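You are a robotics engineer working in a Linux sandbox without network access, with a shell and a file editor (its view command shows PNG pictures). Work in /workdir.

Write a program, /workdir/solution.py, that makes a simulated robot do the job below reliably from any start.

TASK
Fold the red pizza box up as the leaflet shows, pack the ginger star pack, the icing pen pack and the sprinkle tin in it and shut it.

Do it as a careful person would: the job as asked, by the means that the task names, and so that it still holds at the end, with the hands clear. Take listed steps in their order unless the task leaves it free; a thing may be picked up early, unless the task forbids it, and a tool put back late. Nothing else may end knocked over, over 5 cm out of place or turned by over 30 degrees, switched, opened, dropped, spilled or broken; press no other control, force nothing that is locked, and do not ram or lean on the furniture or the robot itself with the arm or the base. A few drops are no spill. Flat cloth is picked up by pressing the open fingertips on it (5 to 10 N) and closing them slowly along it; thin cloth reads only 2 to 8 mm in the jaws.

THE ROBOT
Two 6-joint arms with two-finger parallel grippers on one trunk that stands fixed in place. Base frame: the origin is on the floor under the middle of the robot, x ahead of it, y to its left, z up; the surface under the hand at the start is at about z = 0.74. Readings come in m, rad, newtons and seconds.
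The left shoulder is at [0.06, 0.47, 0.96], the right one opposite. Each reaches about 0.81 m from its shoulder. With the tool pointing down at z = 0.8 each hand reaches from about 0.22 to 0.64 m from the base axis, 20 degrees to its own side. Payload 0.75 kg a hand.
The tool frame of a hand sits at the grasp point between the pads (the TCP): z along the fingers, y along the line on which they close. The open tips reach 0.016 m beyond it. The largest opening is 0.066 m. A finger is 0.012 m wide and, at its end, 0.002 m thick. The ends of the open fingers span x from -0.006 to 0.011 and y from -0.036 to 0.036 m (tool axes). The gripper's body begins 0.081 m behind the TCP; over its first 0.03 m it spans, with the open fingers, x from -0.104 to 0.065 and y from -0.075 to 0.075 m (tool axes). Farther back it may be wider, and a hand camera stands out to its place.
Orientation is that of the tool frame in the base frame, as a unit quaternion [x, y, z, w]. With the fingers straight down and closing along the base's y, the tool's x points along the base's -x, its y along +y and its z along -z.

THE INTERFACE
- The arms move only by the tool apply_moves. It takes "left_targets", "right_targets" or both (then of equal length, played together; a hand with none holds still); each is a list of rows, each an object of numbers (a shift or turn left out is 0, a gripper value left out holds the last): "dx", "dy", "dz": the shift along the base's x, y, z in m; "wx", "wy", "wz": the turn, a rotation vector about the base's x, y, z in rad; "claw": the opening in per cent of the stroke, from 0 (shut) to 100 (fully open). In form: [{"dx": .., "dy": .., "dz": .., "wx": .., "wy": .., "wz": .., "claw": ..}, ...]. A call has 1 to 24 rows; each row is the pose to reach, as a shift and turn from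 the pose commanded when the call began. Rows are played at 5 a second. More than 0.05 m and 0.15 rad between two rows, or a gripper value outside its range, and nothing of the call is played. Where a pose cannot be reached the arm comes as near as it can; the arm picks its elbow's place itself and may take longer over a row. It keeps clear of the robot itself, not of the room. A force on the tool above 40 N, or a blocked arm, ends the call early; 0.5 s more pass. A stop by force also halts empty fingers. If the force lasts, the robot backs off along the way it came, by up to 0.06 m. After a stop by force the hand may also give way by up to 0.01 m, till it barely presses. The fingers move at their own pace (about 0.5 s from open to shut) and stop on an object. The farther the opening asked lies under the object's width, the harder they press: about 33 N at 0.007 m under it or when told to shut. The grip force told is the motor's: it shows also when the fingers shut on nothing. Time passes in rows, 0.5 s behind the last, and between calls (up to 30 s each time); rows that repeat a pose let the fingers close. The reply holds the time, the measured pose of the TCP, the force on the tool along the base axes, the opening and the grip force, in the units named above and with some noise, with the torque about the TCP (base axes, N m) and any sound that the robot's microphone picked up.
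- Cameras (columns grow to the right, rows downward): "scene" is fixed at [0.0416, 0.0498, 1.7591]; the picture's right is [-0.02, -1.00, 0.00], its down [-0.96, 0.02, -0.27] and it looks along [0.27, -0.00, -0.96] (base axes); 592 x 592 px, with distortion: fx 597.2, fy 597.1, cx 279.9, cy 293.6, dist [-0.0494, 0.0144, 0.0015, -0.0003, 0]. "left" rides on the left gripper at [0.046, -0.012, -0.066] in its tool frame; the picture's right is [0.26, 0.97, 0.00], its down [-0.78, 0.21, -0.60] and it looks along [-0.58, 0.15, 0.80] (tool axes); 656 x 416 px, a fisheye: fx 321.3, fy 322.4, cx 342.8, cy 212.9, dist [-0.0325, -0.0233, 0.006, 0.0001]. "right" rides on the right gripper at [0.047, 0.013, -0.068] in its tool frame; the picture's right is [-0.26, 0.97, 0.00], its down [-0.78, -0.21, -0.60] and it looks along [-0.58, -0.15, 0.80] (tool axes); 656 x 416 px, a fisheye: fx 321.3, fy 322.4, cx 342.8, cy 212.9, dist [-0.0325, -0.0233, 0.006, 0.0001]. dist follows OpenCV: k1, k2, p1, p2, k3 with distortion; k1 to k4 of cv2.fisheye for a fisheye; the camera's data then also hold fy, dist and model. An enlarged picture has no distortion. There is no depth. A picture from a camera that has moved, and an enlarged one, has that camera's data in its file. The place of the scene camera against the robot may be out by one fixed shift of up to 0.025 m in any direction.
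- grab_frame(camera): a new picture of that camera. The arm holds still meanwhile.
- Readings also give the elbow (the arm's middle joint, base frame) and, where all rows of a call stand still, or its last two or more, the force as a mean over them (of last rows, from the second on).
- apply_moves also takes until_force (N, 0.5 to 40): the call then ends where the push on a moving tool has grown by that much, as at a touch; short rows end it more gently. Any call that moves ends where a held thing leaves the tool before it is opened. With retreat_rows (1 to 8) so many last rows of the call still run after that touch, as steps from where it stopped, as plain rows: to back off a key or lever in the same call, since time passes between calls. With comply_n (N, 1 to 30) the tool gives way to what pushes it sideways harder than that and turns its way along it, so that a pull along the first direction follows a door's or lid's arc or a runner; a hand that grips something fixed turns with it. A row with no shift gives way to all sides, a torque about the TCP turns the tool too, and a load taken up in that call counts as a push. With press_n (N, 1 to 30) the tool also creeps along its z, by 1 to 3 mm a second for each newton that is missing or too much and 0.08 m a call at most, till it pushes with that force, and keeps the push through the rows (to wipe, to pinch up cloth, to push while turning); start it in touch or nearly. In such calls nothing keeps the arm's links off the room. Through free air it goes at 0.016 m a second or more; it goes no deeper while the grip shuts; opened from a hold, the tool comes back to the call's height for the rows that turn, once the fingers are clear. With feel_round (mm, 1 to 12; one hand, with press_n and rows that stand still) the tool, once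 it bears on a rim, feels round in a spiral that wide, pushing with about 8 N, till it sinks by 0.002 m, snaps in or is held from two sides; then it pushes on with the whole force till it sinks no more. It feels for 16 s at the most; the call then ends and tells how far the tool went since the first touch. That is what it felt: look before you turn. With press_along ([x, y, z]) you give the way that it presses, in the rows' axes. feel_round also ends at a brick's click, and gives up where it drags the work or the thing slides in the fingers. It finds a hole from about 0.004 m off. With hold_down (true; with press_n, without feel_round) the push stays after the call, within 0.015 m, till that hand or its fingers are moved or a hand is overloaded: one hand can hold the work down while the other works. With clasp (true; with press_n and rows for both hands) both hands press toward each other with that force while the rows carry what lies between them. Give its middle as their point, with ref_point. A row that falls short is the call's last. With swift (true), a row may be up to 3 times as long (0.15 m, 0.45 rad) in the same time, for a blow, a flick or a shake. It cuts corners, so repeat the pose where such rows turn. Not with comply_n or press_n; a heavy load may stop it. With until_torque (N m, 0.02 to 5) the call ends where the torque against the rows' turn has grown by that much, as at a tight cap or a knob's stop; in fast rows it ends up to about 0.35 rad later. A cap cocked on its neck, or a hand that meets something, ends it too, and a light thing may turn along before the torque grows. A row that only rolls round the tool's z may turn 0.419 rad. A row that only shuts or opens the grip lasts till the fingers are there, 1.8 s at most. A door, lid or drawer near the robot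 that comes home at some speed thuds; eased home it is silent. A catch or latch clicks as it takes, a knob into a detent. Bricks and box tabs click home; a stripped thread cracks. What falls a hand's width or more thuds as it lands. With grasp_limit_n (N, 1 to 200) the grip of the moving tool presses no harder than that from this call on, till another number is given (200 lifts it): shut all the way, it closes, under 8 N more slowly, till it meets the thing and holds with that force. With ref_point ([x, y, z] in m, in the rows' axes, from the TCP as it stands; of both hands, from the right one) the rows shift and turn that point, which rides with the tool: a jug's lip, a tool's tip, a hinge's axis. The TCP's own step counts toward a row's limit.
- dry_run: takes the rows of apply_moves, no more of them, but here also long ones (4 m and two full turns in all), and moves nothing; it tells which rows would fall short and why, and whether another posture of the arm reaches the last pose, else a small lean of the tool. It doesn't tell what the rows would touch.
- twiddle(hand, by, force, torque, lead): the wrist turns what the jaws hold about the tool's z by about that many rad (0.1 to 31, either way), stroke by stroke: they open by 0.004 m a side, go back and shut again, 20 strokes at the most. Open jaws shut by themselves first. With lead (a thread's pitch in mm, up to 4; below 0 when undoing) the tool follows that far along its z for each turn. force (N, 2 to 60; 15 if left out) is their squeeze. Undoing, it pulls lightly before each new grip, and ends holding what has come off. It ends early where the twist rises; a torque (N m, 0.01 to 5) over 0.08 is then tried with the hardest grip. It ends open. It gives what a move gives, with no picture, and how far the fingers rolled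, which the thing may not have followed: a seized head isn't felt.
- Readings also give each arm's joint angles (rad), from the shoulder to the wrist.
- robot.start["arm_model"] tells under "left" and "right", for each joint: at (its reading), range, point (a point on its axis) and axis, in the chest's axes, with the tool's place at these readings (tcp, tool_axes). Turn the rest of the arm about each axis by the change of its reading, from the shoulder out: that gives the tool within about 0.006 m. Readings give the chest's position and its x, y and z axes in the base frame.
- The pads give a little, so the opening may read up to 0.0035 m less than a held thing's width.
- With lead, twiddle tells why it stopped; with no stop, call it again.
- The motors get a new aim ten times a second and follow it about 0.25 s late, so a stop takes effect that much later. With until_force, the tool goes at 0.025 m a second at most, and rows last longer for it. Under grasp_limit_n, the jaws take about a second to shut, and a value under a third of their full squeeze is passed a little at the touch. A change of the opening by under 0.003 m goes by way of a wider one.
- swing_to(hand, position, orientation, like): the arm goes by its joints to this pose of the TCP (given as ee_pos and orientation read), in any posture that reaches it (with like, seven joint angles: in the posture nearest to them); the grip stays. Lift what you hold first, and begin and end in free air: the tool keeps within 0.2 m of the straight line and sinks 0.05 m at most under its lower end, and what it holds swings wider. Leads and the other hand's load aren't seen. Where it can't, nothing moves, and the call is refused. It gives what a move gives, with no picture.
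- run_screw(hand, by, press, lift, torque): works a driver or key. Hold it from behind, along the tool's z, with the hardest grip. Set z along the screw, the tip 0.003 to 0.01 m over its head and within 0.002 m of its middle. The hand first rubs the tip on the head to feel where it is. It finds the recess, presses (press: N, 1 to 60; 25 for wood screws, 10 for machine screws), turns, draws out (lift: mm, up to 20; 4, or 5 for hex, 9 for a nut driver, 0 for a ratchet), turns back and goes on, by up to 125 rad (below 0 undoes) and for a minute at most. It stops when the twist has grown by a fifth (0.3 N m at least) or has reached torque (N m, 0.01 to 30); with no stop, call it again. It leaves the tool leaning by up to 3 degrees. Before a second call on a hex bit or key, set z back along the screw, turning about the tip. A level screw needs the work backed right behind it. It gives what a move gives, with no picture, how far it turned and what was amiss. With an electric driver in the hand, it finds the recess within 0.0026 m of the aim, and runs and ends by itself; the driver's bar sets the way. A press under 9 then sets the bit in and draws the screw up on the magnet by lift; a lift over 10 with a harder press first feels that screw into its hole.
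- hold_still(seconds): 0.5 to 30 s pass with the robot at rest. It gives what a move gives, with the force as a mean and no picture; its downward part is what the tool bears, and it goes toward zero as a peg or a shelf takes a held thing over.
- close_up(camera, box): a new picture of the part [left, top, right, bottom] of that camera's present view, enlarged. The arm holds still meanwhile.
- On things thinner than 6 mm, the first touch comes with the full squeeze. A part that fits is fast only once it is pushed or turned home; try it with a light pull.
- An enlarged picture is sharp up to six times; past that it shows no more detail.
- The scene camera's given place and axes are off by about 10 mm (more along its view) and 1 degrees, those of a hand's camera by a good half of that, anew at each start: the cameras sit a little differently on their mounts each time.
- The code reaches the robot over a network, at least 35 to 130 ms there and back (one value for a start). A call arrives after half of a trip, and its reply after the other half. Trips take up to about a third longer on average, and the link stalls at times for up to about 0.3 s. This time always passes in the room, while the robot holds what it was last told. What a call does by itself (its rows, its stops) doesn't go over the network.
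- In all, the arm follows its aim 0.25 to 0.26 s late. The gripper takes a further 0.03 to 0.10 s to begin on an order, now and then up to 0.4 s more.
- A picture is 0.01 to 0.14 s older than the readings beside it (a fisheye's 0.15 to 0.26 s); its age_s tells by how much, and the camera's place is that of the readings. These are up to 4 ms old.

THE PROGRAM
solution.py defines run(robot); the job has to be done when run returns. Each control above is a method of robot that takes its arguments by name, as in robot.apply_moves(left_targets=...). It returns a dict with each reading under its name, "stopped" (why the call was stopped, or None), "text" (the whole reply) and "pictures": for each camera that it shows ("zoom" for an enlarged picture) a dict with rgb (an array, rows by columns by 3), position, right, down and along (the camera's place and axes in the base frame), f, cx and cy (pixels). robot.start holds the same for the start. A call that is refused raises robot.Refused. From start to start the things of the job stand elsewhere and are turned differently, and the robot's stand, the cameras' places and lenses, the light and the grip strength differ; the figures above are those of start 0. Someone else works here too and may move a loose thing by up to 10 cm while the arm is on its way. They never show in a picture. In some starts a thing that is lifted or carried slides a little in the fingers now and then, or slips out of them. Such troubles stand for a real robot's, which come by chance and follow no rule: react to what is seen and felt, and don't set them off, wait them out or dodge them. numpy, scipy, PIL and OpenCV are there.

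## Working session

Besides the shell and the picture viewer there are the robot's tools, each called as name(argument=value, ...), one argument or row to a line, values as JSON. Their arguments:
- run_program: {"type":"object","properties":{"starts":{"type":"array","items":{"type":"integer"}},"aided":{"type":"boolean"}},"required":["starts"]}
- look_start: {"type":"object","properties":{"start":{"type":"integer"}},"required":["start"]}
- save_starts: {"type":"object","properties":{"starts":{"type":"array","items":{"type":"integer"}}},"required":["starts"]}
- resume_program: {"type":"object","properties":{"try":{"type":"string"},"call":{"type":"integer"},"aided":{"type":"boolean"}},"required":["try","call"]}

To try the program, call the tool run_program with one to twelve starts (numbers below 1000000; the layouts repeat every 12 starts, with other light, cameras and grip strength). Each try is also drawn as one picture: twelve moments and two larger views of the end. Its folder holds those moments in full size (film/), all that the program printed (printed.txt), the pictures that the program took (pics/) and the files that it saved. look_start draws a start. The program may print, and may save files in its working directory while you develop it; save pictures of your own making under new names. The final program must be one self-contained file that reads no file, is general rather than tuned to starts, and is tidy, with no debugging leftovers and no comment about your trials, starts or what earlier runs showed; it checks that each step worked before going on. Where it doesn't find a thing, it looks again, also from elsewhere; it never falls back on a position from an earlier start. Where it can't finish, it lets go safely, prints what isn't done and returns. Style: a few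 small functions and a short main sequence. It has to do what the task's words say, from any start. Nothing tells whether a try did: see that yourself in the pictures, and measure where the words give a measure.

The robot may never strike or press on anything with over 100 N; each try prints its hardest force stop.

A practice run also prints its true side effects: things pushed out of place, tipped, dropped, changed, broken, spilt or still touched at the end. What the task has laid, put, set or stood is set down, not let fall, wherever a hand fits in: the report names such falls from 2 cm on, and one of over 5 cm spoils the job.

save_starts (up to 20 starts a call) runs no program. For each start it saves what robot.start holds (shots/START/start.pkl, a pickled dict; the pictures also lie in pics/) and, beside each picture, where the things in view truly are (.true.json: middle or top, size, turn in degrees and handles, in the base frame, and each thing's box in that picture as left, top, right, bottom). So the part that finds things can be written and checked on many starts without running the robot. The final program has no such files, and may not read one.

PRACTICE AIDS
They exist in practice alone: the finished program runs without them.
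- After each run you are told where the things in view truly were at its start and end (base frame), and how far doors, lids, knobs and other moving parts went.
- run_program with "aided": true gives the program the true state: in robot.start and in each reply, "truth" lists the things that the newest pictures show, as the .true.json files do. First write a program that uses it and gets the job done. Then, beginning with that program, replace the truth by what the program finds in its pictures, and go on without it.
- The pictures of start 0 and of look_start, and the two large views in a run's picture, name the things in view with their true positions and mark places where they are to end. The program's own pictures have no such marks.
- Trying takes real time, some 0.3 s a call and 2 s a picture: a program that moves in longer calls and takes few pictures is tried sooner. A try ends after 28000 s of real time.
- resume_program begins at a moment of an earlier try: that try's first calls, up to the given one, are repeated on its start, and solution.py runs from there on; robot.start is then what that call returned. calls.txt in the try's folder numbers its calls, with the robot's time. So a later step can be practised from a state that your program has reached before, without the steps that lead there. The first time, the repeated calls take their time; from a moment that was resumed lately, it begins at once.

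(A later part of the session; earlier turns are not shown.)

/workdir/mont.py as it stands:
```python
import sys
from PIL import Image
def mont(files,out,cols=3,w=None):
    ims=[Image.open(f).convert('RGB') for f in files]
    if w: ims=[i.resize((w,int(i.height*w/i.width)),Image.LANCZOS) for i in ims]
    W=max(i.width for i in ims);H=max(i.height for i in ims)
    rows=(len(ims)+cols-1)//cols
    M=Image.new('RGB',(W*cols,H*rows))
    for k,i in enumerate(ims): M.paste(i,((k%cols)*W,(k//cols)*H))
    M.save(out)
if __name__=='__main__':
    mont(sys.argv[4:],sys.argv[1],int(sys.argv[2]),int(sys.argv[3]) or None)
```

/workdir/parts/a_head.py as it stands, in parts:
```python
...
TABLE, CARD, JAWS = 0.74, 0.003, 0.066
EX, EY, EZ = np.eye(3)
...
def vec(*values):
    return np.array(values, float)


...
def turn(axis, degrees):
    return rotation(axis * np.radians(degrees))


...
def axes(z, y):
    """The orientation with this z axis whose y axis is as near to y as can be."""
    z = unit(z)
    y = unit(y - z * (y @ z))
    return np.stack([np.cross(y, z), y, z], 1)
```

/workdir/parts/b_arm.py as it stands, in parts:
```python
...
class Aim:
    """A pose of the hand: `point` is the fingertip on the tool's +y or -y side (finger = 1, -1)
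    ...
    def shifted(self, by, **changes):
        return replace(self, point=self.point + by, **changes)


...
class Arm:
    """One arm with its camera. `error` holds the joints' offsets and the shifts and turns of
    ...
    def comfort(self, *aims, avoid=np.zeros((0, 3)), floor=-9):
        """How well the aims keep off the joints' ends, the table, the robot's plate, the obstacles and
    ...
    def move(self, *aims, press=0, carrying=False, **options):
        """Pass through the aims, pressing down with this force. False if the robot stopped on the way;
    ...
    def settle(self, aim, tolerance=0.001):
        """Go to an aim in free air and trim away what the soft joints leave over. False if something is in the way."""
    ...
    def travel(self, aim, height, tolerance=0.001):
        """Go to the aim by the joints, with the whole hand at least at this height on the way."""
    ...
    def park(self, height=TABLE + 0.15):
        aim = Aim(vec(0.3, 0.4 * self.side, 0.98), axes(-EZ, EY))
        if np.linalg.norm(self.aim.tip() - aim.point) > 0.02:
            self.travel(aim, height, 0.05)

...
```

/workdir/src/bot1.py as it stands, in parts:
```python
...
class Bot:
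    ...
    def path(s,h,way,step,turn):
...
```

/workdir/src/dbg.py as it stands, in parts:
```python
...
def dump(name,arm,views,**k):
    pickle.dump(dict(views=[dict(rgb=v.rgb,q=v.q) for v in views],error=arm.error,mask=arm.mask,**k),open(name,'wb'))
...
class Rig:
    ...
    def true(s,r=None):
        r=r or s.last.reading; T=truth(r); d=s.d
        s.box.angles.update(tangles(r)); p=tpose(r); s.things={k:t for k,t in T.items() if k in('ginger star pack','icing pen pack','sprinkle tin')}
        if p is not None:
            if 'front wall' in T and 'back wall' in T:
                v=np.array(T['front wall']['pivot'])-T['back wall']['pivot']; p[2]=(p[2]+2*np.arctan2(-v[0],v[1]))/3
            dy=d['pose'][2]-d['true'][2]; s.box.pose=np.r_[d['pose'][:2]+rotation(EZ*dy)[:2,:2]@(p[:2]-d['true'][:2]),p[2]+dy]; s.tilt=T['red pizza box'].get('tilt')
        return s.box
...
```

```bash
cd /workdir; cat parts/g_pair.py parts/h_place.py src/dbg.py src/y8.py
```

```text
# ---------------------------------------------------------------- folding with two hands

ABOVE_WALLS = TABLE + 0.085
FINGER = np.array([mm(x, y, -h) for h in range(0, 60, 3) for x in (-4.8 - 0.35 * h, 4.8 + 0.21 * h)
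                   for y in (0.09 * h, 1.5 + 0.41 * h)])


def swept(aims):
    return np.vstack([aim.hull(LATTICE) for aim in aims])


def hold_down(arm, points, avoid):
    """Press the box down at one of the points, keeping clear of the points to avoid."""
    options = ((arm, [Aim(point, tool, 0)]) for point in points for tool in arm.stances(point, (0, 15, 30, 45)))
    option, comfort = choose(options, avoid)
    NOTE(("hold", round(comfort, 1)))
    if comfort < 0:
        raise Failed(f"the {arm.name} hand finds no place to hold the box")
    aim = option[1][0]
    aim = aim.shifted(EZ * 0.0048 * abs(aim.tool[2, 0]))
    arm.travel(aim.shifted(EZ * 0.008), ABOVE_WALLS, 0.002)
    pressed = replace(aim, push=-EZ * 15)
    arm.move(aim, pressed) and arm.move(replace(pressed, rows=3), press=15, hold_down=True)


def let_go(arm):
    arm.move(arm.aim.shifted(EZ * 0.01, push=EZ * 0, rows=2), arm.aim.shifted(EZ * 0.05, push=EZ * 0, rows=1))


def touch(box, name, angle, place, tool, finger=0, gap=0.0, force=0, **more):
    """One fingertip, or both shut, against the outside of a side or an ear that is folded to this angle."""
    spin, shift = box.bent({name: angle}).frames()[name]
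    flesh = np.vstack([FINGER * vec(1, f, 1) for f in (1, -1) if f != -finger]) @ tool.T @ spin
    depth = flesh[np.abs(place[0] + flesh[:, 0]) < 0.134, 2].max() + CARD / 2
    return Aim(shift + spin @ (place - EZ * depth), tool, gap, finger, force * spin[:, 2], **more)


def side_strokes(arms, box, s, target):
    """The ways to push a raised side over and down: the arm, the aims there and the aims back."""
    rest = box.angles["side", s]
    angles = np.linspace(rest - 14, target, 8)
    for y in (25, 0, -45):
        for arm in arms:
            for tool in arm.stances(box.at(81 * s, y), (0, 15)):
                aims = [touch(box, ("side", s), angle, mm(126 * s, y, 0), tool, force=force, rows=3)
                        for angle, force in zip(angles, np.interp(angles, (rest, 130, 160), (0, 6, 11)))]
                yield arm, aims, [replace(aim, push=aim.push / 2, rows=2) for aim in aims[::-1]]


def ear_strokes(arms, box, name, target):
    """The ways to turn an ear in. The outer finger pushes it low down, so that the side stays up; then the
    inner finger takes over and squeezes it toward the side."""
    _, s, e = name
    first = box.angles.get(name, 0) - 14
    box = box.bent({("side", s): max(box.angles["side", s], 84)})
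    for lean in (15, 25, 35):
        for outer in (1, -1):
            tool = axes(box.way(0, -e * np.tan(np.radians(lean)), -1), box.way(outer * s, 0))
            aims = [touch(box, name, angle, mm(x * s, 125 * e, 0), tool, outer, 0.036, rows=2)
                    for angle, x in zip(np.linspace(first, 115, 10), np.linspace(95, 101, 10))]
            aims.append(replace(aims[-1], gap=0, rows=4))
            aims.append(touch(box, name, 85, mm(101 * s, 125 * e, 0), tool, outer, rows=3))
            for angle in np.linspace(85, target, 9):
                aim = touch(box, name, angle, mm(101 * s, 125 * e, 0), tool, -outer, rows=2)
                spare = np.interp(angle, (target - 40, target), (0.018, 0))
                aims.append(replace(aim, gap=min(0.083 + spare - (aim.point - box.at(0, 0)) @ box.way(s, 0), JAWS)))
            aims[12].rows = 6
            yield from ((arm, aims, aims[-1:12:-1] + [aims[12].shifted(box.way(0, 0.008 * e))]) for arm in arms)


def stroke(arms, box, strokes, holds):
    """Make the most comfortable of the strokes while the other hand holds the box at one of the points."""
    (arm, there, back), comfort = choose(strokes)
    NOTE(("stroke", arm.name, round(comfort, 1)))
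    holder, = (other for other in arms if other is not arm)
    arm.park()
    hold_down(holder, holds[holder.side], np.vstack([box.rims(), swept(there[::2])]))
    half = len(there) // 2
    if arm.travel(there[0], ABOVE_WALLS, 0.002) and arm.move(*there[1:half]):
        NOTE("begun")
        if arm.move(*there[half:], there[-1]) and there[-1].push.any():
            arm.insist(there[-1], 26)
        NOTE("swept")
        arm.move(*back)
    let_go(arm)
    let_go(holder)


class Chain:
    """A row of panels that one hand moves while the other holds the floor. Points in the row's middle plane
    are complex numbers: outward from its first crease, and up."""

    def __init__(self, box, names, lengths, finger, across=0):
        panel = PANELS[names[0]]
        self.box, self.names, self.lengths, self.finger = box, names, mm(*lengths), finger
        self.origin = box.at(across, panel.pivot[1] * 1000, CARD * 500)
        self.out, self.angles = box.way(*np.cross(EZ, panel.axis)), vec(*(box.angles.get(name, 0) for name in names))

    def face(self, angles, short=0.0):
        """The point on the outside of the last panel, this far short of its end."""
        ways = np.exp(1j * np.radians(np.cumsum(angles)))
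        return ways @ self.lengths[:len(ways)] - ways[-1] * (short + 0.5j * CARD)

    def aim(self, point, lean, gap=JAWS, outer=False, **more):
        """The inner or the outer fingertip at this point, with the fingers pointing inward by the lean."""
        cos, sin = np.cos(np.radians(lean)), np.sin(np.radians(lean))
        tool = axes(-sin * self.out - cos * EZ, self.finger * (sin * EZ - cos * self.out))
        return Aim(self.origin + self.out * point.real + EZ * point.imag, tool, gap,
                   -self.finger if outer else self.finger, **more)

    def scoop(self, angles, lean=45):
        """The outer finger under the end of the row."""
        tip = self.face(angles) - 0.018 * np.exp(1j * np.radians(max(sum(angles), 85 - lean)))
        return self.aim(complex(tip.real, max(tip.imag, 0.005)), lean, outer=True)

    def raising(self, upright, folded):
        """The aims that scoop the row up to the first set of angles and push it on to the second."""
        start = self.scoop(self.angles)
        angles = np.vstack([np.linspace(self.angles, upright, 22), np.linspace(upright, folded, 9)])
        before = self.aim(self.face(self.angles).real + 0.009 + 1j * (start.point - self.origin)[2], 30, outer=True)
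        return [before, replace(start, rows=5)] + [self.scoop(a) for a in angles]

    def span(self, inner, outer, **more):
        """The inner and the outer fingertip at these points."""
        return self.aim(inner, -np.degrees(np.angle(outer - inner)), abs(outer - inner), **more)

    def hand_over(self, tip):
        """The inner fingertip takes the outer one's place, and that goes over the corner and behind the first panel."""
        behind = complex(0.002, 0.043)
        gap, lean = min(abs(behind - tip) + 0.012, JAWS), -np.degrees(np.angle(behind - tip))
        return [self.aim(tip, 45, 0, outer=True, rows=6), self.aim(tip, lean - 32, 0, rows=5),
                self.aim(tip, lean - 32, gap, rows=8), self.aim(tip, lean, gap, rows=6), self.span(tip, behind, rows=3)]

    def space(self, *poses):
        return np.vstack([self.box.bent(dict(zip(self.names, angles))).rims() for angles in poses])


def front_stages(chain):
    """The aims that raise the front wall, get the outer finger behind it, roll the inner wall over the ears
    and squeeze it home."""
    hooked, push = [91, 48, 10], -chain.out * 3 - EZ * 4
    tip = chain.face(hooked, 0.018)
    change = chain.hand_over(tip)

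    down = []
    for state in (62, 11), (78, 12), (90, 16), (90, 32), (90, 48), (90, 62), (90, 76), (90, 90):
        tip = chain.face([91, *state], 0.018)
        down.append(chain.span(tip, complex(0.001, min(0.043, tip.imag)), squeeze=0.002, rows=3,
                               push=-chain.out * 2 + EZ * (7 * np.cos(np.radians(90 + sum(state))) - 1)))
    home = replace(down[-1], squeeze=0.009, rows=4)
    raising = chain.raising([91, 7, 6], hooked)
    raising[-9:] = [replace(aim, push=push) for aim in raising[-9:]]
    return raising, [replace(aim, push=push) for aim in change], down, [home, replace(home, push=-EZ * 14)]


def fold_front(arms, box):
    """Raise the front wall and lock the inner wall over the ears."""
    box = box.bent({"front": 6, "top": 3, "inner": 3})
    chains = [Chain(box, ["front", "top", "inner"], [52.9, 7.1, 49.7], finger) for finger in (1, -1)]
    (arm, aims, chain), comfort = choose((arm, sum(front_stages(c), [])[::3], c) for c in chains for arm in arms)
    NOTE(("front", round(comfort, 1)))
    holder, = (other for other in arms if other is not arm)
    stages = front_stages(chain)
    going = arm.travel(stages[0][0], ABOVE_WALLS)
    carry_box([holder], box, box.pose, lambda: arm.move(stages[0][1]))
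    NOTE("propped")
    avoid = np.vstack([swept(aims[-9:]), chain.space((90, 0, 0), (90, 45, 0), (90, 90, 0))])
    hold_down(holder, [box.at(0, y, 3) for y in (-20, -45)], avoid)
    stages[0][:2] = []
    for aims in stages:
        for i in range(0, len(aims), 11 if len(aims) > 9 else 1):
            going = going and arm.move(*aims[i:i + (11 if len(aims) > 9 else 1)])
            NOTE("front")
    arm.move(replace(arm.aim, point=arm.aim.tip(), finger=0, gap=max(arm.gap(), 0.025), squeeze=0, push=EZ * 0, rows=3))
    NOTE("opened")
    let_go(arm)
    let_go(holder)


def lid_chains(box):
    return [Chain(box, ["back", "lid"], [53, 163.2], finger) for finger in (1, -1)]


def lid_lift(box, finger):
    """The aims that raise the flat lid by its flap."""
    frames = [box.bent({"back": angle}).frames()["flap"] for angle in np.linspace(box.angles.get("back", 0), 44, 14)]
    return [Aim(shift + spin @ mm(0, -327, 0), axes(spin[:, 1], finger * spin[:, 2]), CARD, squeeze=0.003)
            for spin, shift in frames]


def lid_push(chain):
    """The aims that bring the lid over, till one finger holds it ajar and the other backs the back wall."""
    ajar = [91, 50]
    slide = [chain.aim(chain.face(ajar, short), 45, outer=True, push=-EZ * 2, rows=4) for short in (0.06, 0.121)]
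    return chain.raising([92, chain.angles[1]], ajar) + slide + \
        [replace(aim, push=-EZ * 4 - chain.out * 3) for aim in chain.hand_over(chain.face(ajar, 0.121))]


def lid_tuck(box, finger):
    """The aims that take the lid's front corner between the fingers, steer the flap in and press the lid shut."""
    chain, flap = Chain(box, ["back", "lid", "flap"], [53, 163.2, 44.3], finger), box.angles["flap"]
    states = [(52, flap - 25, 0.04), (52, flap, 0.04), (55, 112, 0.04), (62, 112, 0.026), (68, 110, 0.026),
              (73, 107, 0.026), (81, 101, 0.026)]
    aims = [chain.aim(chain.face([90, lid, flap], 0.022), -45, gap, rows=3) for lid, flap, gap in states]
    return aims + [chain.aim(chain.face([90, 81], 0.018), 0, 0.026, True, rows=9),
                   chain.aim(chain.face([90, 90], 0.018), 0, 0.026, True, push=-EZ * 8, rows=6)]


def shut_lid(arms, box):
    (arm, aims, chain), comfort = choose((arm, lid_push(c)[::2], c) for c in lid_chains(box) for arm in arms)
    NOTE(("push", round(comfort, 1)))
    holder, = (other for other in arms if other is not arm)
    arm.park()
    avoid = np.vstack([swept(aims[-6:]), chain.space((90, 30), (90, 45), (90, 55))])
    hold_down(holder, [box.at(0, 83, 56) if box.angles["front"] > 80 else box.at(0, 110, 3)], avoid)
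    if box.angles.get("back", 0) < 10:
        (_, aims), comfort = choose((arm, lid_lift(box, finger)) for finger in (1, -1))
        NOTE(("lift", round(comfort, 1)))
        arm.travel(replace(aims[0], gap=0.03, squeeze=0), ABOVE_WALLS)
        arm.move(replace(aims[0], rows=4))
        arm.move(*aims)
        NOTE("lifted")
        arm.move(*aims[:5:-1], replace(aims[5], gap=0.03, squeeze=0, rows=3))
        let_go(arm)
        NOTE("released")
        LOOK(arm, box)
    chain = Chain(box, chain.names, chain.lengths * 1000, chain.finger)
    aims = lid_push(chain)
    arm.travel(aims[0], TABLE + 0.07 + chain.face(chain.angles).imag)
    for i in range(0, len(aims), 6):
        arm.move(*aims[i:i + 6])
        NOTE("lid")
    holder.move(holder.aim.shifted(EZ * 0.004, push=EZ * 0, rows=2), holder.aim.shifted(box.way(0, 0.07, 0.03), push=EZ * 0))
    (_, aims), comfort = choose(((holder, lid_tuck(box, finger)) for finger in (1, -1)), swept([arm.aim]))
    NOTE(("tuck", round(comfort, 1)))
    holder.travel(aims[0].shifted(box.way(0, 0.04, 0)), 0, 0.01)
    holder.settle(aims[0])
    for aim in aims[1:]:
        holder.move(aim)
        NOTE("tuck")
    arm.move(arm.aim.shifted(box.way(0, -0.02, 0.02), push=EZ * 0), arm.aim.shifted(box.way(0, -0.08, 0.1), push=EZ * 0))
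    NOTE("clear")
    holder.move(replace(holder.aim, rows=5 * LID_DWELL + 1))
    NOTE("dwelt")
    for _ in range(3):
        holder.move(holder.aim.shifted(EZ * 0.008, push=EZ * 0, rows=3))
        NOTE("up")
    let_go(holder)


# ---------------------------------------------------------------- moving the box

def drag_box(arms, box, goal):
    """Slide the box to the goal (x, y) with the fingertips pressed on it."""
    way = vec(*(goal - box.pose[:2]), 0)
    points = [box.at(0, y, 3) for y in (0, -40, 40, -200, 160)]
    options = ((arm, [Aim(point, tool, 0), Aim(point + 1.1 * way, tool, 0)])
               for point in points for arm in arms for tool in arm.stances(point, (0, 15, 30)))
    (arm, (start, end)), _ = choose(options, box.rims())
    MAKE_WAY(arm)
    arm.travel(start.shifted(EZ * 0.008), ABOVE_WALLS, 0.004)
    arm.move(start, replace(start, push=-EZ * 15))
    arm.move(replace(end, push=unit(way) * 6 - EZ * 15, rows=max(int(np.linalg.norm(way) / 0.015), 4)), press=15)
    let_go(arm)


def carry_box(arms, box, goal, meanwhile=None):
    """Take the box by a raised side and slide it to the goal (x, y, yaw); tilt it there if something
    is to be done meanwhile."""
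    count = int(np.abs((goal - box.pose) / vec(0.012, 0.012, 0.04)).max()) + 3

    def grips(s, y, lean, finger, steps):
        for pose in np.linspace(box.pose, goal, steps):
            moved = Box(pose)
            yield Aim(moved.at(81.5 * s, y, 34), axes(moved.way(0, lean, -1), moved.way(finger, 0)), CARD, squeeze=0.003)

    ways = [(s, y, lean, finger) for lean in (0, 0.3, -0.3) for y in (0, -40, 40) for s in (1, -1) for finger in (1, -1)
            if box.angles.get(("side", s), 0) > 70]
    (arm, _, way), _ = choose((arm, list(grips(*way, 3)), way) for way in ways for arm in arms)
    aims = list(grips(*way, count))
    meanwhile or MAKE_WAY(arm)
    arm.travel(replace(aims[0], gap=0.06, squeeze=0), ABOVE_WALLS, 0.002)
    arm.move(replace(aims[0], rows=5))
    arm.move(*aims)
    if meanwhile:
        arm.move(aims[-1].shifted(EZ * 0.036, rows=5))
        NOTE("tilted")
        meanwhile()
        NOTE("under")
    arm.move(replace(aims[-1], rows=5 if meanwhile else 1), replace(aims[-1], gap=0.05, squeeze=0, rows=4))
    let_go(arm)

import pickle,time
np.set_printoptions(precision=4,suppress=True,linewidth=200)
LOG=open('log.txt','w')
def log(*a): print(*a,file=LOG,flush=True)
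SHORT={'left side':('side',1),'right side':('side',-1),'left front ear':('ear',1,1),'right front ear':('ear',-1,1),'left back ear':('ear',1,-1),'right back ear':('ear',-1,-1),'front wall':'front','wall top':'top','inner wall':'inner','back wall':'back','lid':'lid','lid flap':'flap','left lid wing':('wing',1),'right lid wing':('wing',-1)}
def nm(k): return k if isinstance(k,str) else k[0]+''.join('+-'[v<0] for v in k[1:])
def truth(r): return {t['name'].replace('red pizza box ',''):t for t in r.get('truth',[])}
def tangles(r): return {SHORT[n]:t['now'] for n,t in truth(r).items() if n in SHORT}
def tpose(r):
    T=truth(r); b=T.get('red pizza box')
    if not b: return None
    for n,a in(('front wall',0),('back wall',0),('left side',1),('right side',1)):
        if n in T and 'axis' in T[n]: pass
    yaw=np.radians(b['yaw']+180); yaw=(yaw+np.pi)%(2*np.pi)-np.pi
    return vec(*b['centre'][:2],yaw)
def fmt(ang,m=.7): return ' '.join(f'{nm(k)}={v:.0f}' for k,v in ang.items() if abs(v)>=m)
def draw(view,box,reach=3):
    e=Edges(view,box,reach); im=view.rgb.copy(); fr=box.frames()
    for n,p in PANELS.items():
        for q in view.project(p.rim@fr[n][0].T+fr[n][1]): cv2.circle(im,tuple(int(round(a)) for a in np.clip(q,-9,999)),0,(0,0,255),-1)
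    for q in e.found: cv2.circle(im,tuple(int(round(a)) for a in q),1,(0,255,0),-1)
    return im[...,::-1]
def dump(name,arm,views,**k):
    pickle.dump(dict(views=[dict(rgb=v.rgb,q=v.q) for v in views],error=arm.error,mask=arm.mask,**k),open(name,'wb'))
import os
def which(robot):
    for d in os.listdir('/workdir/shots'):
        st=pickle.load(open(f'/workdir/shots/{d}/start.pkl','rb'))
        if np.allclose(st['right_ee_pos'],robot.start['right_ee_pos'],atol=.003) and abs(st['pictures']['right']['f']-robot.start['pictures']['right']['f'])<.01: return d
    return 'x'
class Rig:
    """Calibrated arms plus the true box state mapped into their frame."""
    def __init__(s,robot):
        global G; G=s
        s.robot=robot; s.name=which(robot); f=f'/workdir/tmp/rig2_{s.name}.pkl'; s.arms=s.right,s.left=Arm(robot,'right'),Arm(robot,'left'); s.last=s.right; s.shots=[]
        if os.path.exists(f) and s.name!='x': d=pickle.load(open(f,'rb'))
        else:
            s.left.park(); box,views=survey(s.right); calibrate(s.right,box,views,.006); dump('cal.pkl',s.right,views,pose=box.pose); s.right.park()
            _,views=survey(s.left)
            try: calibrate(s.left,box,views,1e-5)
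            except Failed as e: log(e)
            dump('call.pkl',s.left,views,pose=box.pose); s.left.park()
            d=dict(error=[a.error for a in s.arms],mask=[a.mask for a in s.arms],pose=box.pose,true=tpose(robot.start)); pickle.dump(d,open('rig.pkl','wb'))
            log('cal',s.name,box.pose,d['true'],'t=%.0f'%s.left.reading['time_s']); [log((a.error*1e3).round(0)) for a in s.arms]
        for a,e,m in zip(s.arms,d['error'],d['mask']): a.error,a.mask=e,m; a.aim=a.now()
        s.d=d; s.box=Box(d['pose'].copy()); s.true(robot.start); s.show()
    def show(s):
        # make the truth list every panel: a picture of the scene camera
        s.true(s.robot.grab_frame(camera='scene'))
    def true(s,r=None):
        r=r or s.last.reading; T=truth(r); d=s.d
        s.box.angles.update(tangles(r)); p=tpose(r); s.things={k:t for k,t in T.items() if k in('ginger star pack','icing pen pack','sprinkle tin')}
        if p is not None:
            if 'front wall' in T and 'back wall' in T:
                v=np.array(T['front wall']['pivot'])-T['back wall']['pivot']; p[2]=(p[2]+2*np.arctan2(-v[0],v[1]))/3
            dy=d['pose'][2]-d['true'][2]; s.box.pose=np.r_[d['pose'][:2]+rotation(EZ*dy)[:2,:2]@(p[:2]-d['true'][:2]),p[2]+dy]; s.tilt=T['red pizza box'].get('tilt')
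        return s.box
    def local(s,P): return ((P-s.box.at(0,0))@rotation(EZ*s.box.pose[2])*1e3).round(1)
    said={}
    def brief(g,tag,keep=(),tips=True):
        arm=g.last; g.true(); n=arm.now(); k=arm.aim.finger or 1; i,o=g.local(n.tip(k)),g.local(n.tip(-k)); r=arm.reading
        log(tag,'| %.0f %.0f %.1f'%(*g.box.pose[:2]*1e3,np.degrees(g.box.pose[2])),g.tilt or '',fmt({k:v for k,v in g.box.angles.items() if abs(v-g.said.get(k,0))>1.5 or k in keep},0),
            ('| %s %.0f %.0f %.0f / %.0f %.0f e%s G%.0f F%s'%(arm.name[0],*i,*o[1:],((n.point-arm.aim.tip())@rotation(EZ*g.box.pose[2])*1e3).round().astype(int),arm.grip(),np.round(r[arm.name+'_ft_force']).astype(int)))*tips)
        g.said={k:(v if abs(v-g.said.get(k,0))>1.5 or k in keep else g.said.get(k,0)) for k,v in g.box.angles.items()}
    def shot(g,arm,tag=''):
        v=arm.look(); g.true(); g.shots.append(dict(jpg=cv2.imencode('.png',v.rgb)[1],q=v.q,arm=arm.name,pose=g.box.pose.copy(),angles=dict(g.box.angles),tag=tag,things=g.things,other=[a.now() for a in g.arms if a is not arm][0].__dict__))
    def save(g): pickle.dump(dict(shots=g.shots,d=g.d,name=g.name),open('shots.pkl','wb'))
VERB=True; SHOTS=False
def NOTE(tag,flap=None):
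    if flap:
        box=Box(G.box.pose,dict(G.box.angles)); G.true(); p=PANELS[flap.name]; sp,sh=G.box.frames()[p.parent]
        b=(sh+sp@p.pivot-flap.arm.now().tip(flap.finger))@flap.out
        print(' %s%s b%.0f w%.0f G%.0f,'%(tag[0] if isinstance(tag,str) else tag[1],'/'.join('%.0f'%G.box.angles.get(n,0) for n in (['top','inner'] if flap.name=='inner' else [flap.name])),b*1e3,flap.arm.gap()*1e3,flap.arm.grip()),end='',file=LOG)
    elif isinstance(tag,tuple): print(' [%s]'%' '.join(map(str,tag)),end='',file=LOG)
    else: G.brief('  '+str(tag))
def LOOK(arm,box): G.true(); box.pose=G.box.pose.copy(); box.angles.update(G.box.angles)
def MAKE_WAY(arm): [a.park() for a in G.arms if a is not arm]
def copy(g): g.true(); return Box(g.box.pose.copy(),dict(g.box.angles))
_move=Arm.move
T0=time.time(); log('began',time.strftime('%H:%M:%S'))
def _m(self,*aims,**k):
    ok=_move(self,*aims,**k)
    if 'G' in globals(): G.last=self
    if not ok: log('  STOP',self.name,(self.reading['stopped'] or '')[:110],[str(self.reading[k])[:90] for k in self.reading if 'reach' in k])
    t=self.reading['text']
    for w in('click','thud','crack'):
        if w in t: log('  SOUND',t[max(t.find(w)-40,0):t.find(w)+40].replace('\n',' '),[k for k in self.reading if w in str(self.reading[k]) and k not in('text','truth','pictures')])
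    return ok
Arm.move=_m
def stamp(g): return 't=%.0f/%.0f'%(g.last.reading['time_s'],time.time()-T0)
def inspect(g,arm,target,tag,distance=.23):
    now=arm.read_joints(); opts=[glance(arm,target,h,(l,0),distance) for h in range(0,360,30) for l in(0,.35)]
    opts=[a for a in opts if arm.comfort(a)>.5]
    if not opts: return log('no view',tag)
    arm.travel(min(opts,key=lambda a:np.abs(arm.joints(a)-now).sum()),TABLE+.085,.02); g.shot(arm,tag)
def middle(box,name):
    name='inner' if name=='roll' else name; spin,shift=box.frames()[name]; return shift+spin@PANELS[name].corners.mean(0)
def tfold(g,name,rest,tries=9,target=None,dwell=0):
    for k in range(tries):
        f=Flap(g.arms,copy(g),name)
        if f.angle>rest: break
        MAKE_WAY(f.arm)
        if f.angle<30: f.pinch()
        else: f.bend(target or overfold(rest+6),dwell)
        g.brief(' => %s %s %s%+d c=%.1f'%(nm(name),stamp(g),f.arm.name[0],f.finger,f.comfort),keep=[name],tips=False)
        if SHOTS: inspect(g,f.arm,middle(g.box,name),nm(name))
        station(g,.035)
def station(g,tol=.02):
    box=copy(g); up=max(box.angles.get(('side',s),0) for s in(1,-1))>70; d=box.pose-g.goal
    if np.linalg.norm(d[:2])>tol or up and abs(d[2])>.12:
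        carry_box(g.arms,box,g.goal) if up else drag_box(g.arms,box,g.goal[:2]); g.brief('carried' if up else 'dragged',tips=False)
def holds(b): return {1:[b.at(0,y,3) for y in(60,115,170)],-1:[b.at(0,y,3) for y in(-60,-110,-200)]}
def ears(g,e,target):
    for s in(1,-1):
        n=('ear',s,e)
        for k in range(3):
            station(g); b=copy(g)
            if b.angles.get(n,0)>80: break
            stroke(g.arms,b,ear_strokes([g.right if e<0 else g.left],b,n,target),holds(b)); g.brief('ear '+stamp(g),keep=[n],tips=False)
            if SHOTS: inspect(g,g.right if e<0 else g.left,middle(g.box,n),nm(n))
def sides(g,target):
    for s in(1,-1):
        n=('side',s)
        for k in range(3):
            station(g); b=copy(g)
            if b.angles[n]>84.5: break
            stroke(g.arms,b,side_strokes([g.right],b,s,target+3*k),holds(b)); g.brief('side '+stamp(g),keep=[n],tips=False)
import traceback
def attempt(f,*a):
    try: f(*a)
    except Exception: log(traceback.format_exc()[-500:])
def run(robot):
    global LID_DWELL
    g=Rig(robot); g.left.park(); g.goal=vec(.39,-.15,0); station(g); station(g); v=g.name
    LID_DWELL={'9':0,'10':20}.get(v,10)
    for s in (-1,1):
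        tfold(g,('side',s),84.5,9,152,{'9':10,'10':20,'5':30}.get(v,20)); g.goal=vec(.41,-.15,0); station(g)
    g.goal=vec(.405,-.12,0); attempt(sides,g,150)
    g.goal=vec(.395,-.04,0); station(g); g.right.park(); g.show()
    attempt(ears,g,-1,164)
    attempt(ears,g,1,164); station(g,.015)
    attempt(fold_front,g.arms,copy(g)); g.right.park(); inspect(g,g.left,g.box.at(0,70,30),'front'); g.left.park(); g.show(); g.brief('front '+stamp(g),keep=PANELS,tips=False); g.save()
    if g.box.angles['inner']<80: return
    for n in(('wing',1),('wing',-1)): attempt(tfold,g,n,83,8,155,8)
    attempt(tfold,g,'flap',52 if v=='9' else 72,8)
    station(g,.01); g.right.park(); g.show(); attempt(shut_lid,g.arms,copy(g)); g.right.park(); inspect(g,g.left,g.box.at(0,50,50),'end'); g.brief('end '+stamp(g),keep=PANELS,tips=False); g.save()
```

```bash
cd /workdir; ls runs | tail -8; grep -n -A45 "\[front" runs/044_start9/log.txt | cut -c1-200; ls runs/044_start9 runs/044_start9/film
```

```text
042_start5
042_start9
043_start10
043_start5
043_start9
044_start10
044_start5
044_start9
35: [front 0.9]  tilted | 391 -36 1.1 10 side-=80 | r -79 -0 67 / -0 67 e[ 0  0 -3] G33 F[ 0  0 -4]
36-  under | 391 -35 1.1 10  | l 5 180 7 / 134 53 e[1 1 0] G0 F[ 1 -1  3]
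37-  propped | 393 -35 1.1 2 side-=88 inner=2 top=2 front=3 | r -57 -1 82 / -1 82 e[-1  0 -2] G0 F[ 1  0 -3]
38- [hold 0.6]  front | 393 -35 0.9  inner=7 top=8 front=42 | l 3 148 68 / 101 115 e[ 2  3 -2] G0 F[-1  2 -4]
39-  front | 393 -35 0.9  top=7 front=90 | l 5 78 94 / 32 140 e[4 2 1] G0 F[-5  6  2]
40-  front | 393 -35 0.9  inner=12 ear-+=98 top=48 ear++=96 | l 4 54 76 / 8 122 e[ 4  2 -1] G0 F[-3  8  4]
41-  front | 393 -35 0.9  inner=11 ear-+=91 top=51 | l -3 47 78 / 47 78 e[-3 -5  1] G23 F[ 0 -1  4]
42-  front | 393 -35 0.9   | l -1 50 76 / 50 76 e[-1 -1 -1] G23 F[-4  8  2]
43-  front | 393 -35 0.9  top=57 front=88 ear++=93 | l -4 45 78 / 103 66 e[-4 -7  1] G0 F[ 5 -6  1]
44-  front | 393 -35 0.9  inner=9 top=55 ear++=94 | l -4 49 76 / 92 36 e[-4 -3  0] G1 F[ 0 -1  4]
45-  front | 393 -35 0.9  front=90 | l -3 51 74 / 87 41 e[-3  0 -3] G1 F[-2  3  0]
46-  front | 393 -35 0.9  ear-+=94 top=71 side+=86 ear++=98 | l -1 51 62 / 88 40 e[-2  3 -5] G0 F[-4  6  6]
47-  front | 393 -35 0.9  inner=12 top=87 side+=89 ear++=94 | l -1 48 51 / 87 40 e[-1  2 -5] G1 F[-5  6  4]
48-  front | 393 -35 0.9  inner=19 top=93 | l 0 49 43 / 87 41 e[ 0  2 -3] G1 F[-5  9  5]
49-  front | 393 -35 0.9  side-=90 inner=26 top=95 | l 1 52 38 / 87 39 e[0 2 0] G3 F[-7 12 10]
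50-  front | 393 -35 0.9  inner=39 top=98 side+=90 | l 2 59 33 / 87 33 e[1 3 2] G6 F[-1  3  6]
51-  front | 393 -35 0.9  inner=50 ear-+=92 ear++=92 | l 3 89 32 / 63 32 e[0 0 0] G1 F[0 0 1]
52-  front | 393 -35 0.9  inner=60 | l 3 69 32 / 87 32 e[2 1 8] G14 F[2 2 8]
53-  front | 394 -35 0.7  inner=64 ear-+=90 top=96 ear++=90 | l 2 71 32 / 87 32 e[ 3 -2  9] G32 F[ 3 -2 -2]
54-  front | 394 -35 0.9   | l 3 71 32 / 87 32 e[ 3 -2  9] G33 F[ 3 -2 -3]
55-  front | 394 -35 0.9  inner=68 top=94 front=89 | l 2 72 32 / 87 32 e[ 3 -1  9] G33 F[ 2 -1  8]
56-  opened | 394 -35 0.9  inner=54 top=89 | l 2 89 34 / 63 35 e[ 3 -5 12] G2 F[ 2 -3  0]
57-front t=676/468 | 392 -37 0.9  ear--=88 side-=88 back=0 inner=35 wing-=0 ear-+=89 lid=-0 top=56 front=52 ear+-=89 side+=86 wing+=0 ear++=89 flap=0 
runs/044_start9:
calls.txt
film
film.png
log.txt
pics
printed.txt
shots.pkl
solution.py

runs/044_start9/film:
00_0s.png
01_16s.png
02_57s.png
03_84s.png
04_127s.png
05_163s.png
06_231s.png
07_292s.png
08_401s.png
09_503s.png
10_662s.png
11_676s.png
```

```bash
cd /workdir; ls start0 start0/pics; python3 - <<'E'
import json
d=json.load(open('shots/9/pics/000_scene.true.json')) if __import__('os').path.exists('shots/9/pics/000_scene.true.json') else None
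import glob
print(glob.glob('shots/9/*')+glob.glob('shots/9/pics/*'))
for t in (d if isinstance(d,list) else d.get('things',d)): print(t)
E
```

```text
start0:
pics

start0/pics:
000_left.json
000_left.png
000_right.json
000_right.png
000_scene.json
000_scene.png
['shots/9/start.pkl', 'shots/9/pics', 'shots/9/pics/000_scene.png', 'shots/9/pics/000_left.json', 'shots/9/pics/000_left.png', 'shots/9/pics/000_scene.json', 'shots/9/pics/000_scene.true.json', 'shots/9/pics/000_right.true.json', 'shots/9/pics/000_right.png', 'shots/9/pics/000_left.true.json', 'shots/9/pics/000_right.json']
{'name': 'red pizza box', 'centre': [0.419, 0.004, 0.741], 'size': [0.163, 0.173, 0.003], 'yaw': -177.0, 'tilt': 0, 'foot_top_z': [0.74, 0.743], 'box': [264, 301, 369, 366]}
{'name': 'ginger star pack', 'centre': [0.592, 0.305, 0.753], 'size': [0.115, 0.052, 0.026], 'yaw': -8.0, 'tilt': 0, 'foot_top_z': [0.74, 0.766], 'box': [138, 334, 187, 379]}
{'name': 'red pizza box inside', 'top': [0.419, 0.002, 0.743], 'size': [0.136, 0.136], 'yaw': -177.0}
{'name': 'icing pen pack', 'centre': [0.437, 0.298, 0.75], 'size': [0.11, 0.038, 0.02], 'yaw': -64.0, 'tilt': 0, 'foot_top_z': [0.74, 0.76], 'box': [194, 367, 232, 413]}
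{'name': 'sprinkle tin', 'centre': [0.333, 0.263, 0.753], 'size': [0.046, 0.046, 0.026], 'yaw': -107.0, 'tilt': 0, 'foot_top_z': [0.74, 0.766], 'box': [250, 391, 273, 416]}
{'name': 'red pizza box right back ear', 'centre': [0.317, -0.115, 0.741], 'handles': [[0.323, -0.137, 0.741]], 'moves': 'turns', 'axis': [-1.0, -0.05, 0.0], 'pivot': [0.315, -0.085, 0.741], 'now': 0.0, 'shut_open': [90.0, 0.0], 'box': [370, 317, 398, 338]}
{'name': 'red pizza box right side', 'centre': [0.311, -0.002, 0.741], 'moves': 'turns', 'axis': [-0.05, 1.0, 0.0], 'pivot': [0.337, -0.001, 0.741], 'now': -0.0, 'shut_open': [90.0, 0.0], 'box': [322, 328, 388, 376]}
{'name': 'red pizza box back wall', 'centre': [0.425, -0.109, 0.741], 'moves': 'turns', 'axis': [-1.0, -0.05, 0.0], 'pivot': [0.423, -0.083, 0.741], 'now': -0.0, 'shut_open': [90.0, 0.0], 'box': [314, 291, 383, 328]}
{'name': 'red pizza box inner wall', 'centre': [0.409, 0.176, 0.741], 'handles': [[0.408, 0.194, 0.741]], 'moves': 'turns', 'axis': [1.0, 0.05, 0.0], 'pivot': [0.411, 0.15, 0.741], 'now': -0.0, 'shut_open': [90.0, 0.0], 'box': [231, 349, 271, 385]}
{'name': 'red pizza box right lid wing', 'centre': [0.334, -0.226, 0.741], 'handles': [[0.318, -0.239, 0.741]], 'moves': 'turns', 'axis': [-0.05, 1.0, 0.0], 'pivot': [0.354, -0.222, 0.741], 'now': 0.0, 'shut_open': [90.0, 0.0], 'box': [383, 287, 430, 317]}
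{'name': 'red pizza box right front ear', 'centre': [0.305, 0.11, 0.741], 'handles': [[0.308, 0.133, 0.741]], 'moves': 'turns', 'axis': [1.0, 0.05, 0.0], 'pivot': [0.306, 0.081, 0.741], 'now': -0.0, 'shut_open': [90.0, 0.0], 'box': [306, 365, 341, 389]}
{'name': 'red pizza box lid', 'centre': [0.431, -0.217, 0.741], 'moves': 'turns', 'axis': [-1.0, -0.05, 0.0], 'pivot': [0.426, -0.136, 0.741], 'now': 0.0, 'shut_open': [90.0, 0.0], 'box': [328, 263, 420, 316]}
{'name': 'red pizza box wall top', 'centre': [0.411, 0.147, 0.741], 'moves': 'turns', 'axis': [1.0, 0.05, 0.0], 'pivot': [0.411, 0.143, 0.741], 'now': -0.0, 'shut_open': [90.0, 0.0], 'box': [246, 347, 304, 379]}
{'name': 'red pizza box front wall', 'centre': [0.412, 0.117, 0.741], 'moves': 'turns', 'axis': [1.0, 0.05, 0.0], 'pivot': [0.414, 0.09, 0.741], 'now': -0.0, 'shut_open': [90.0, 0.0], 'box': [247, 335, 321, 379]}
{'name': 'red pizza box left back ear', 'centre': [0.533, -0.103, 0.741], 'handles': [[0.523, -0.126, 0.741]], 'moves': 'turns', 'axis': [-1.0, -0.05, 0.0], 'pivot': [0.532, -0.073, 0.741], 'now': 0.0, 'shut_open': [90.0, 0.0], 'box': [303, 284, 326, 301]}
{'name': 'red pizza box left side', 'centre': [0.527, 0.01, 0.741], 'moves': 'turns', 'axis': [0.05, -1.0, 0.0], 'pivot': [0.5, 0.008, 0.741], 'now': -0.0, 'shut_open': [90.0, 0.0], 'box': [247, 297, 311, 335]}
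```

```bash
cd /workdir; ls runs/044_start9/pics | tail -8; python3 mont.py tmp/m.png 2 640 runs/044_start9/film/10_662s.png runs/044_start9/film/11_676s.png $(ls runs/044_start9/pics/*left.png | tail -1) runs/044_start10/film/10_*.png; grep -n "\[front" -A24 runs/044_start10/log.txt | tail -12 | cut -c1-200;  grep -n "\[front" -A24 runs/044_start5/log.txt | tail -12 | cut -c1-200
```

```text
001_scene.json
001_scene.png
249_scene.json
249_scene.png
378_left.json
378_left.png
381_scene.json
381_scene.png
41-  front | 392 -40 -1.1  top=69 side+=85 ear++=98 | l -5 50 63 / 88 41 e[-4  0 -4] G1 F[-4  4  4]
42-  front | 392 -40 -1.1  side-=89 ear-+=91 top=89 side+=89 inner=13 ear++=92 | l -4 49 51 / 89 40 e[-4  1 -5] G2 F[-5  5  4]
43-  front | 392 -40 -1.1  top=98 inner=16 ear+-=91 | l -4 49 42 / 87 41 e[-3  0 -4] G0 F[-6  8  5]
44-  front | 392 -40 -1.1  side-=90 inner=23 | l -4 51 39 / 87 39 e[-3 -1  0] G2 F[-7 11  7]
45-  front | 392 -40 -1.1  inner=37 | l -3 56 33 / 87 33 e[-2 -2  2] G4 F[ 2 -3  6]
46-  front | 392 -40 -1.1  inner=49 | l -2 88 31 / 62 31 e[0 0 0] G1 F[-2  0  3]
47-  front | 392 -40 -1.3  inner=60 | l -2 68 31 / 86 31 e[ 0 -3  8] G10 F[ 5 -4  1]
48-  front | 393 -40 -1.3  top=96 inner=64 ear++=90 | l -2 70 32 / 86 31 e[ 0 -6  9] G24 F[ 6 -6  0]
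49-  front | 393 -40 -1.3   | l -2 70 32 / 86 32 e[ 0 -6  9] G25 F[ 5 -6 -1]
50-  front | 393 -40 -1.3   | l -2 70 32 / 86 32 e[ 0 -5  9] G24 F[ 2 -6  6]
51-  opened | 393 -40 -1.3  top=94 inner=57 | l -3 91 32 / 65 32 e[ 0 -5 10] G1 F[ 2 -3 -3]
52-front t=644/453 | 390 -43 -1.3  side-=87 front=51 ear-+=89 back=0 ear--=88 top=56 side+=86 inner=35 ear++=88 ear+-=89 lid=-0 wing-=0 wing+=0 flap=0 
63-  front | 390 -37 0.5  ear-+=95 top=72 inner=12 side+=86 ear++=98 | l -1 51 61 / 88 39 e[-2  2 -6] G1 F[-4  6  5]
64-  front | 390 -37 0.5  top=81 inner=18 side+=88 | l 0 48 52 / 87 41 e[-1  2 -4] G0 F[-4  7  6]
65-  front | 390 -37 0.5  side-=89 top=88 inner=28 ear++=94 | l 0 50 43 / 88 41 e[-1  2 -4] G0 F[-5  8  5]
66-  front | 390 -37 0.5  top=91 inner=31 | l 1 52 39 / 88 39 e[-1  1  1] G3 F[-7 12  8]
67-  front | 391 -37 0.3  ear-+=90 top=96 inner=44 ear++=90 | l 1 88 32 / 59 32 e[0 0 0] G1 F[-1  0  0]
68-  front | 391 -38 0.3   | l 2 62 33 / 88 33 e[2 0 7] G4 F[ 5 -7  0]
69-  front | 391 -38 0.3  inner=61 | l 3 70 34 / 87 33 e[ 3  0 10] G10 F[ 4 -4 -1]
70-  front | 391 -38 0.3  inner=64 | l 3 72 34 / 88 34 e[ 3 -3 11] G26 F[ 6 -6  0]
71-  front | 391 -38 0.3   | l 3 72 34 / 88 34 e[ 3 -3 11] G26 F[ 5 -5 -1]
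72-  front | 392 -38 0.3  front=89 | l 2 72 34 / 88 34 e[ 3 -3 11] G26 F[ 3 -6  6]
73-  opened | 392 -38 0.3  top=93 inner=55 | l 1 92 35 / 66 35 e[ 2 -3 12] G2 F[ 1 -5 -2]
74-front t=1225/843 | 389 -40 0.3  side-=87 ear--=88 ear-+=89 back=-0 wing-=0 front=52 top=56 lid=-0 inner=35 side+=87 ear+-=89 ear++=89 wing+=0 flap=0 
```

View /workdir/tmp/m.png

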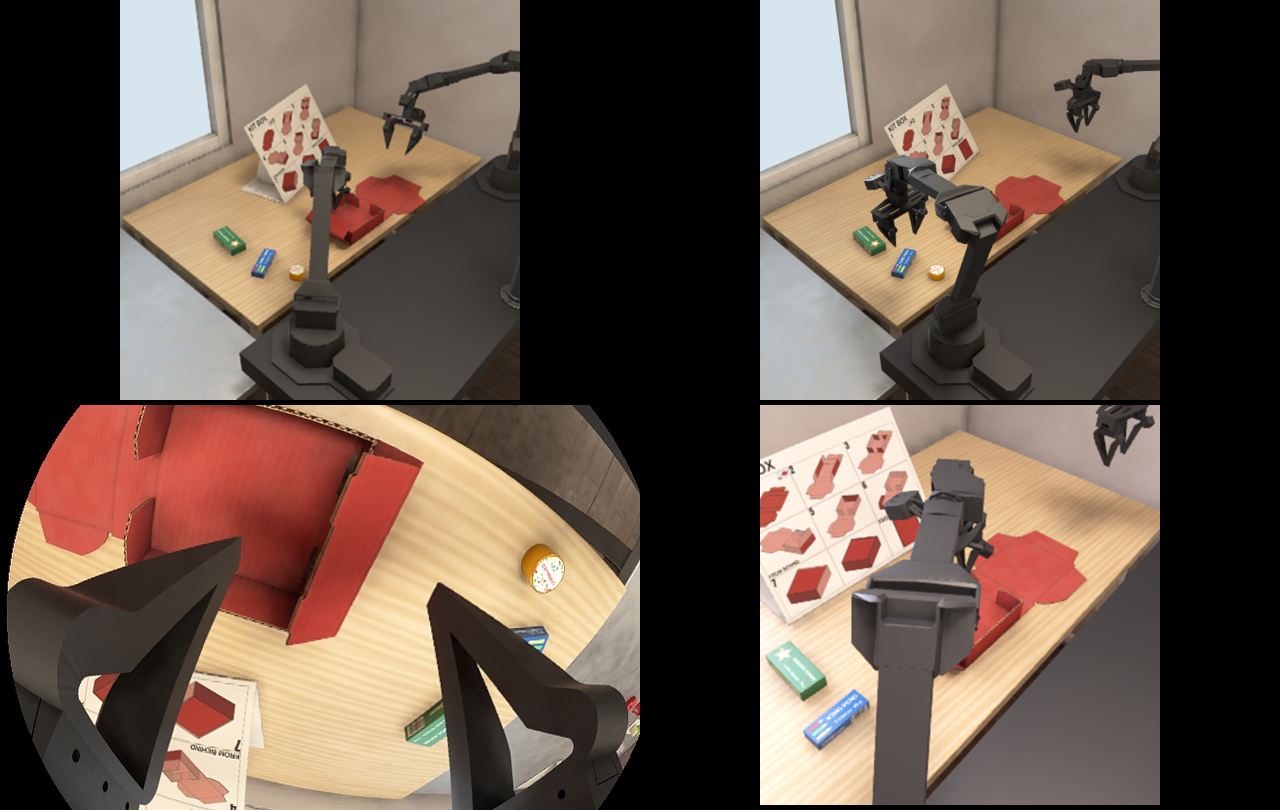

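```bash
cd /workdir; tail -32 runs/044_start9/calls.txt | cut -c1-260; grep -c "left the tool" runs/044_start*/calls.txt; tail -c 1500 runs/044_start9/printed.txt
```

```text
303 620.0 s apply_moves
304 621.2 s apply_moves
305 624.1 s apply_moves
306 627.0 s apply_moves
307 629.4 s apply_moves
308 631.2 s apply_moves
309 633.3 s apply_moves
310 635.5 s apply_moves
311 637.5 s apply_moves
312 638.8 s apply_moves
313 640.1 s apply_moves
314 641.8 s apply_moves
315 643.0 s apply_moves
316 644.2 s apply_moves
317 645.7 s apply_moves
318 646.9 s apply_moves
319 648.1 s apply_moves
320 649.3 s apply_moves
321 650.8 s apply_moves
322 652.2 s apply_moves
323 653.9 s apply_moves
324 655.3 s apply_moves
325 656.8 s apply_moves
326 662.2 s apply_moves
327 666.7 s apply_moves
328 667.5 s apply_moves
329 669.1 s apply_moves
330 669.9 s apply_moves
331 670.0 s grab_frame
332 675.0 s apply_moves
333 675.8 s apply_moves
334 675.9 s grab_frame
runs/044_start10/calls.txt:0
runs/044_start5/calls.txt:0
runs/044_start9/calls.txt:0
```

```bash
cd /workdir; cat mk.sh; cat > src/y9.py <<'E'
def run(robot):
    rec=[]; orig=robot.apply_moves
    class R:
        Refused=robot.Refused; start=robot.start
        def __getattr__(s,k): return getattr(robot,k)
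        def apply_moves(s,**k):
            r=orig(**k); rec.append((k,{a:b for a,b in r.items() if a not in('pictures','truth')})); return r
    arms=[Arm(R(),n) for n in('right','left')]; rng=np.random.default_rng(1)
    arms[1].park()
    for arm in arms:
        n=0
        while n<22:
            p=vec(rng.uniform(.28,.5),arm.side*rng.uniform(-.05,.35),rng.uniform(.86,.98))
            a=Aim(p,axes(vec(*rng.normal(0,.35,2),-1),turn(EZ,rng.uniform(0,360))@EX),0.03)
            if arm.comfort(a)<.7: continue
            n+=1; arm.travel(a,TABLE+.1,.05); arm.move(replace(a,rows=2))
        rec.append('contact')
        p=vec(.38,-.2 if arm.side<0 else .1,TABLE+.02); a=Aim(p,axes(-EZ,EY),0.)
        arm.travel(a,TABLE+.1)
        arm.move(a.shifted(-EZ*.02,push=-EZ*20)); arm.move(replace(arm.aim,rows=2)); arm.move(a); arm.move(replace(a,rows=2))
        rec.append('until')
        arm.move(a.shifted(-EZ*.04),until_force=12); arm.move(replace(arm.aim,rows=2)); arm.move(a); arm.move(replace(a,rows=2))
        arm.settle(a); rec.append('press')
        arm.move(a.shifted(-EZ*.015,rows=10),press=15);arm.move(replace(arm.aim,rows=2)); arm.move(a); arm.move(replace(a,rows=2))
        arm.settle(a); rec.append('force')
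        arm.move(a.shifted(-EZ*.06,rows=12));  arm.move(a); arm.move(replace(a,rows=2))
        arm.park(); rec.append('end')
    pickle.dump((rec,{a:b for a,b in robot.start.items() if a not in('pictures','truth')}),open('rec.pkl','wb'))
E
./mk.sh src/y9.py
```

```text
#!/bin/bash
# ./mk.sh            final program
# ./mk.sh exp.py     parts + debugging helpers + experiment
cd /workdir
if [ -z "$1" ]; then cat parts/[a-z]_*.py > solution.py; else cat parts/[a-y]_*.py src/dbg.py "$1" > solution.py; fi
```

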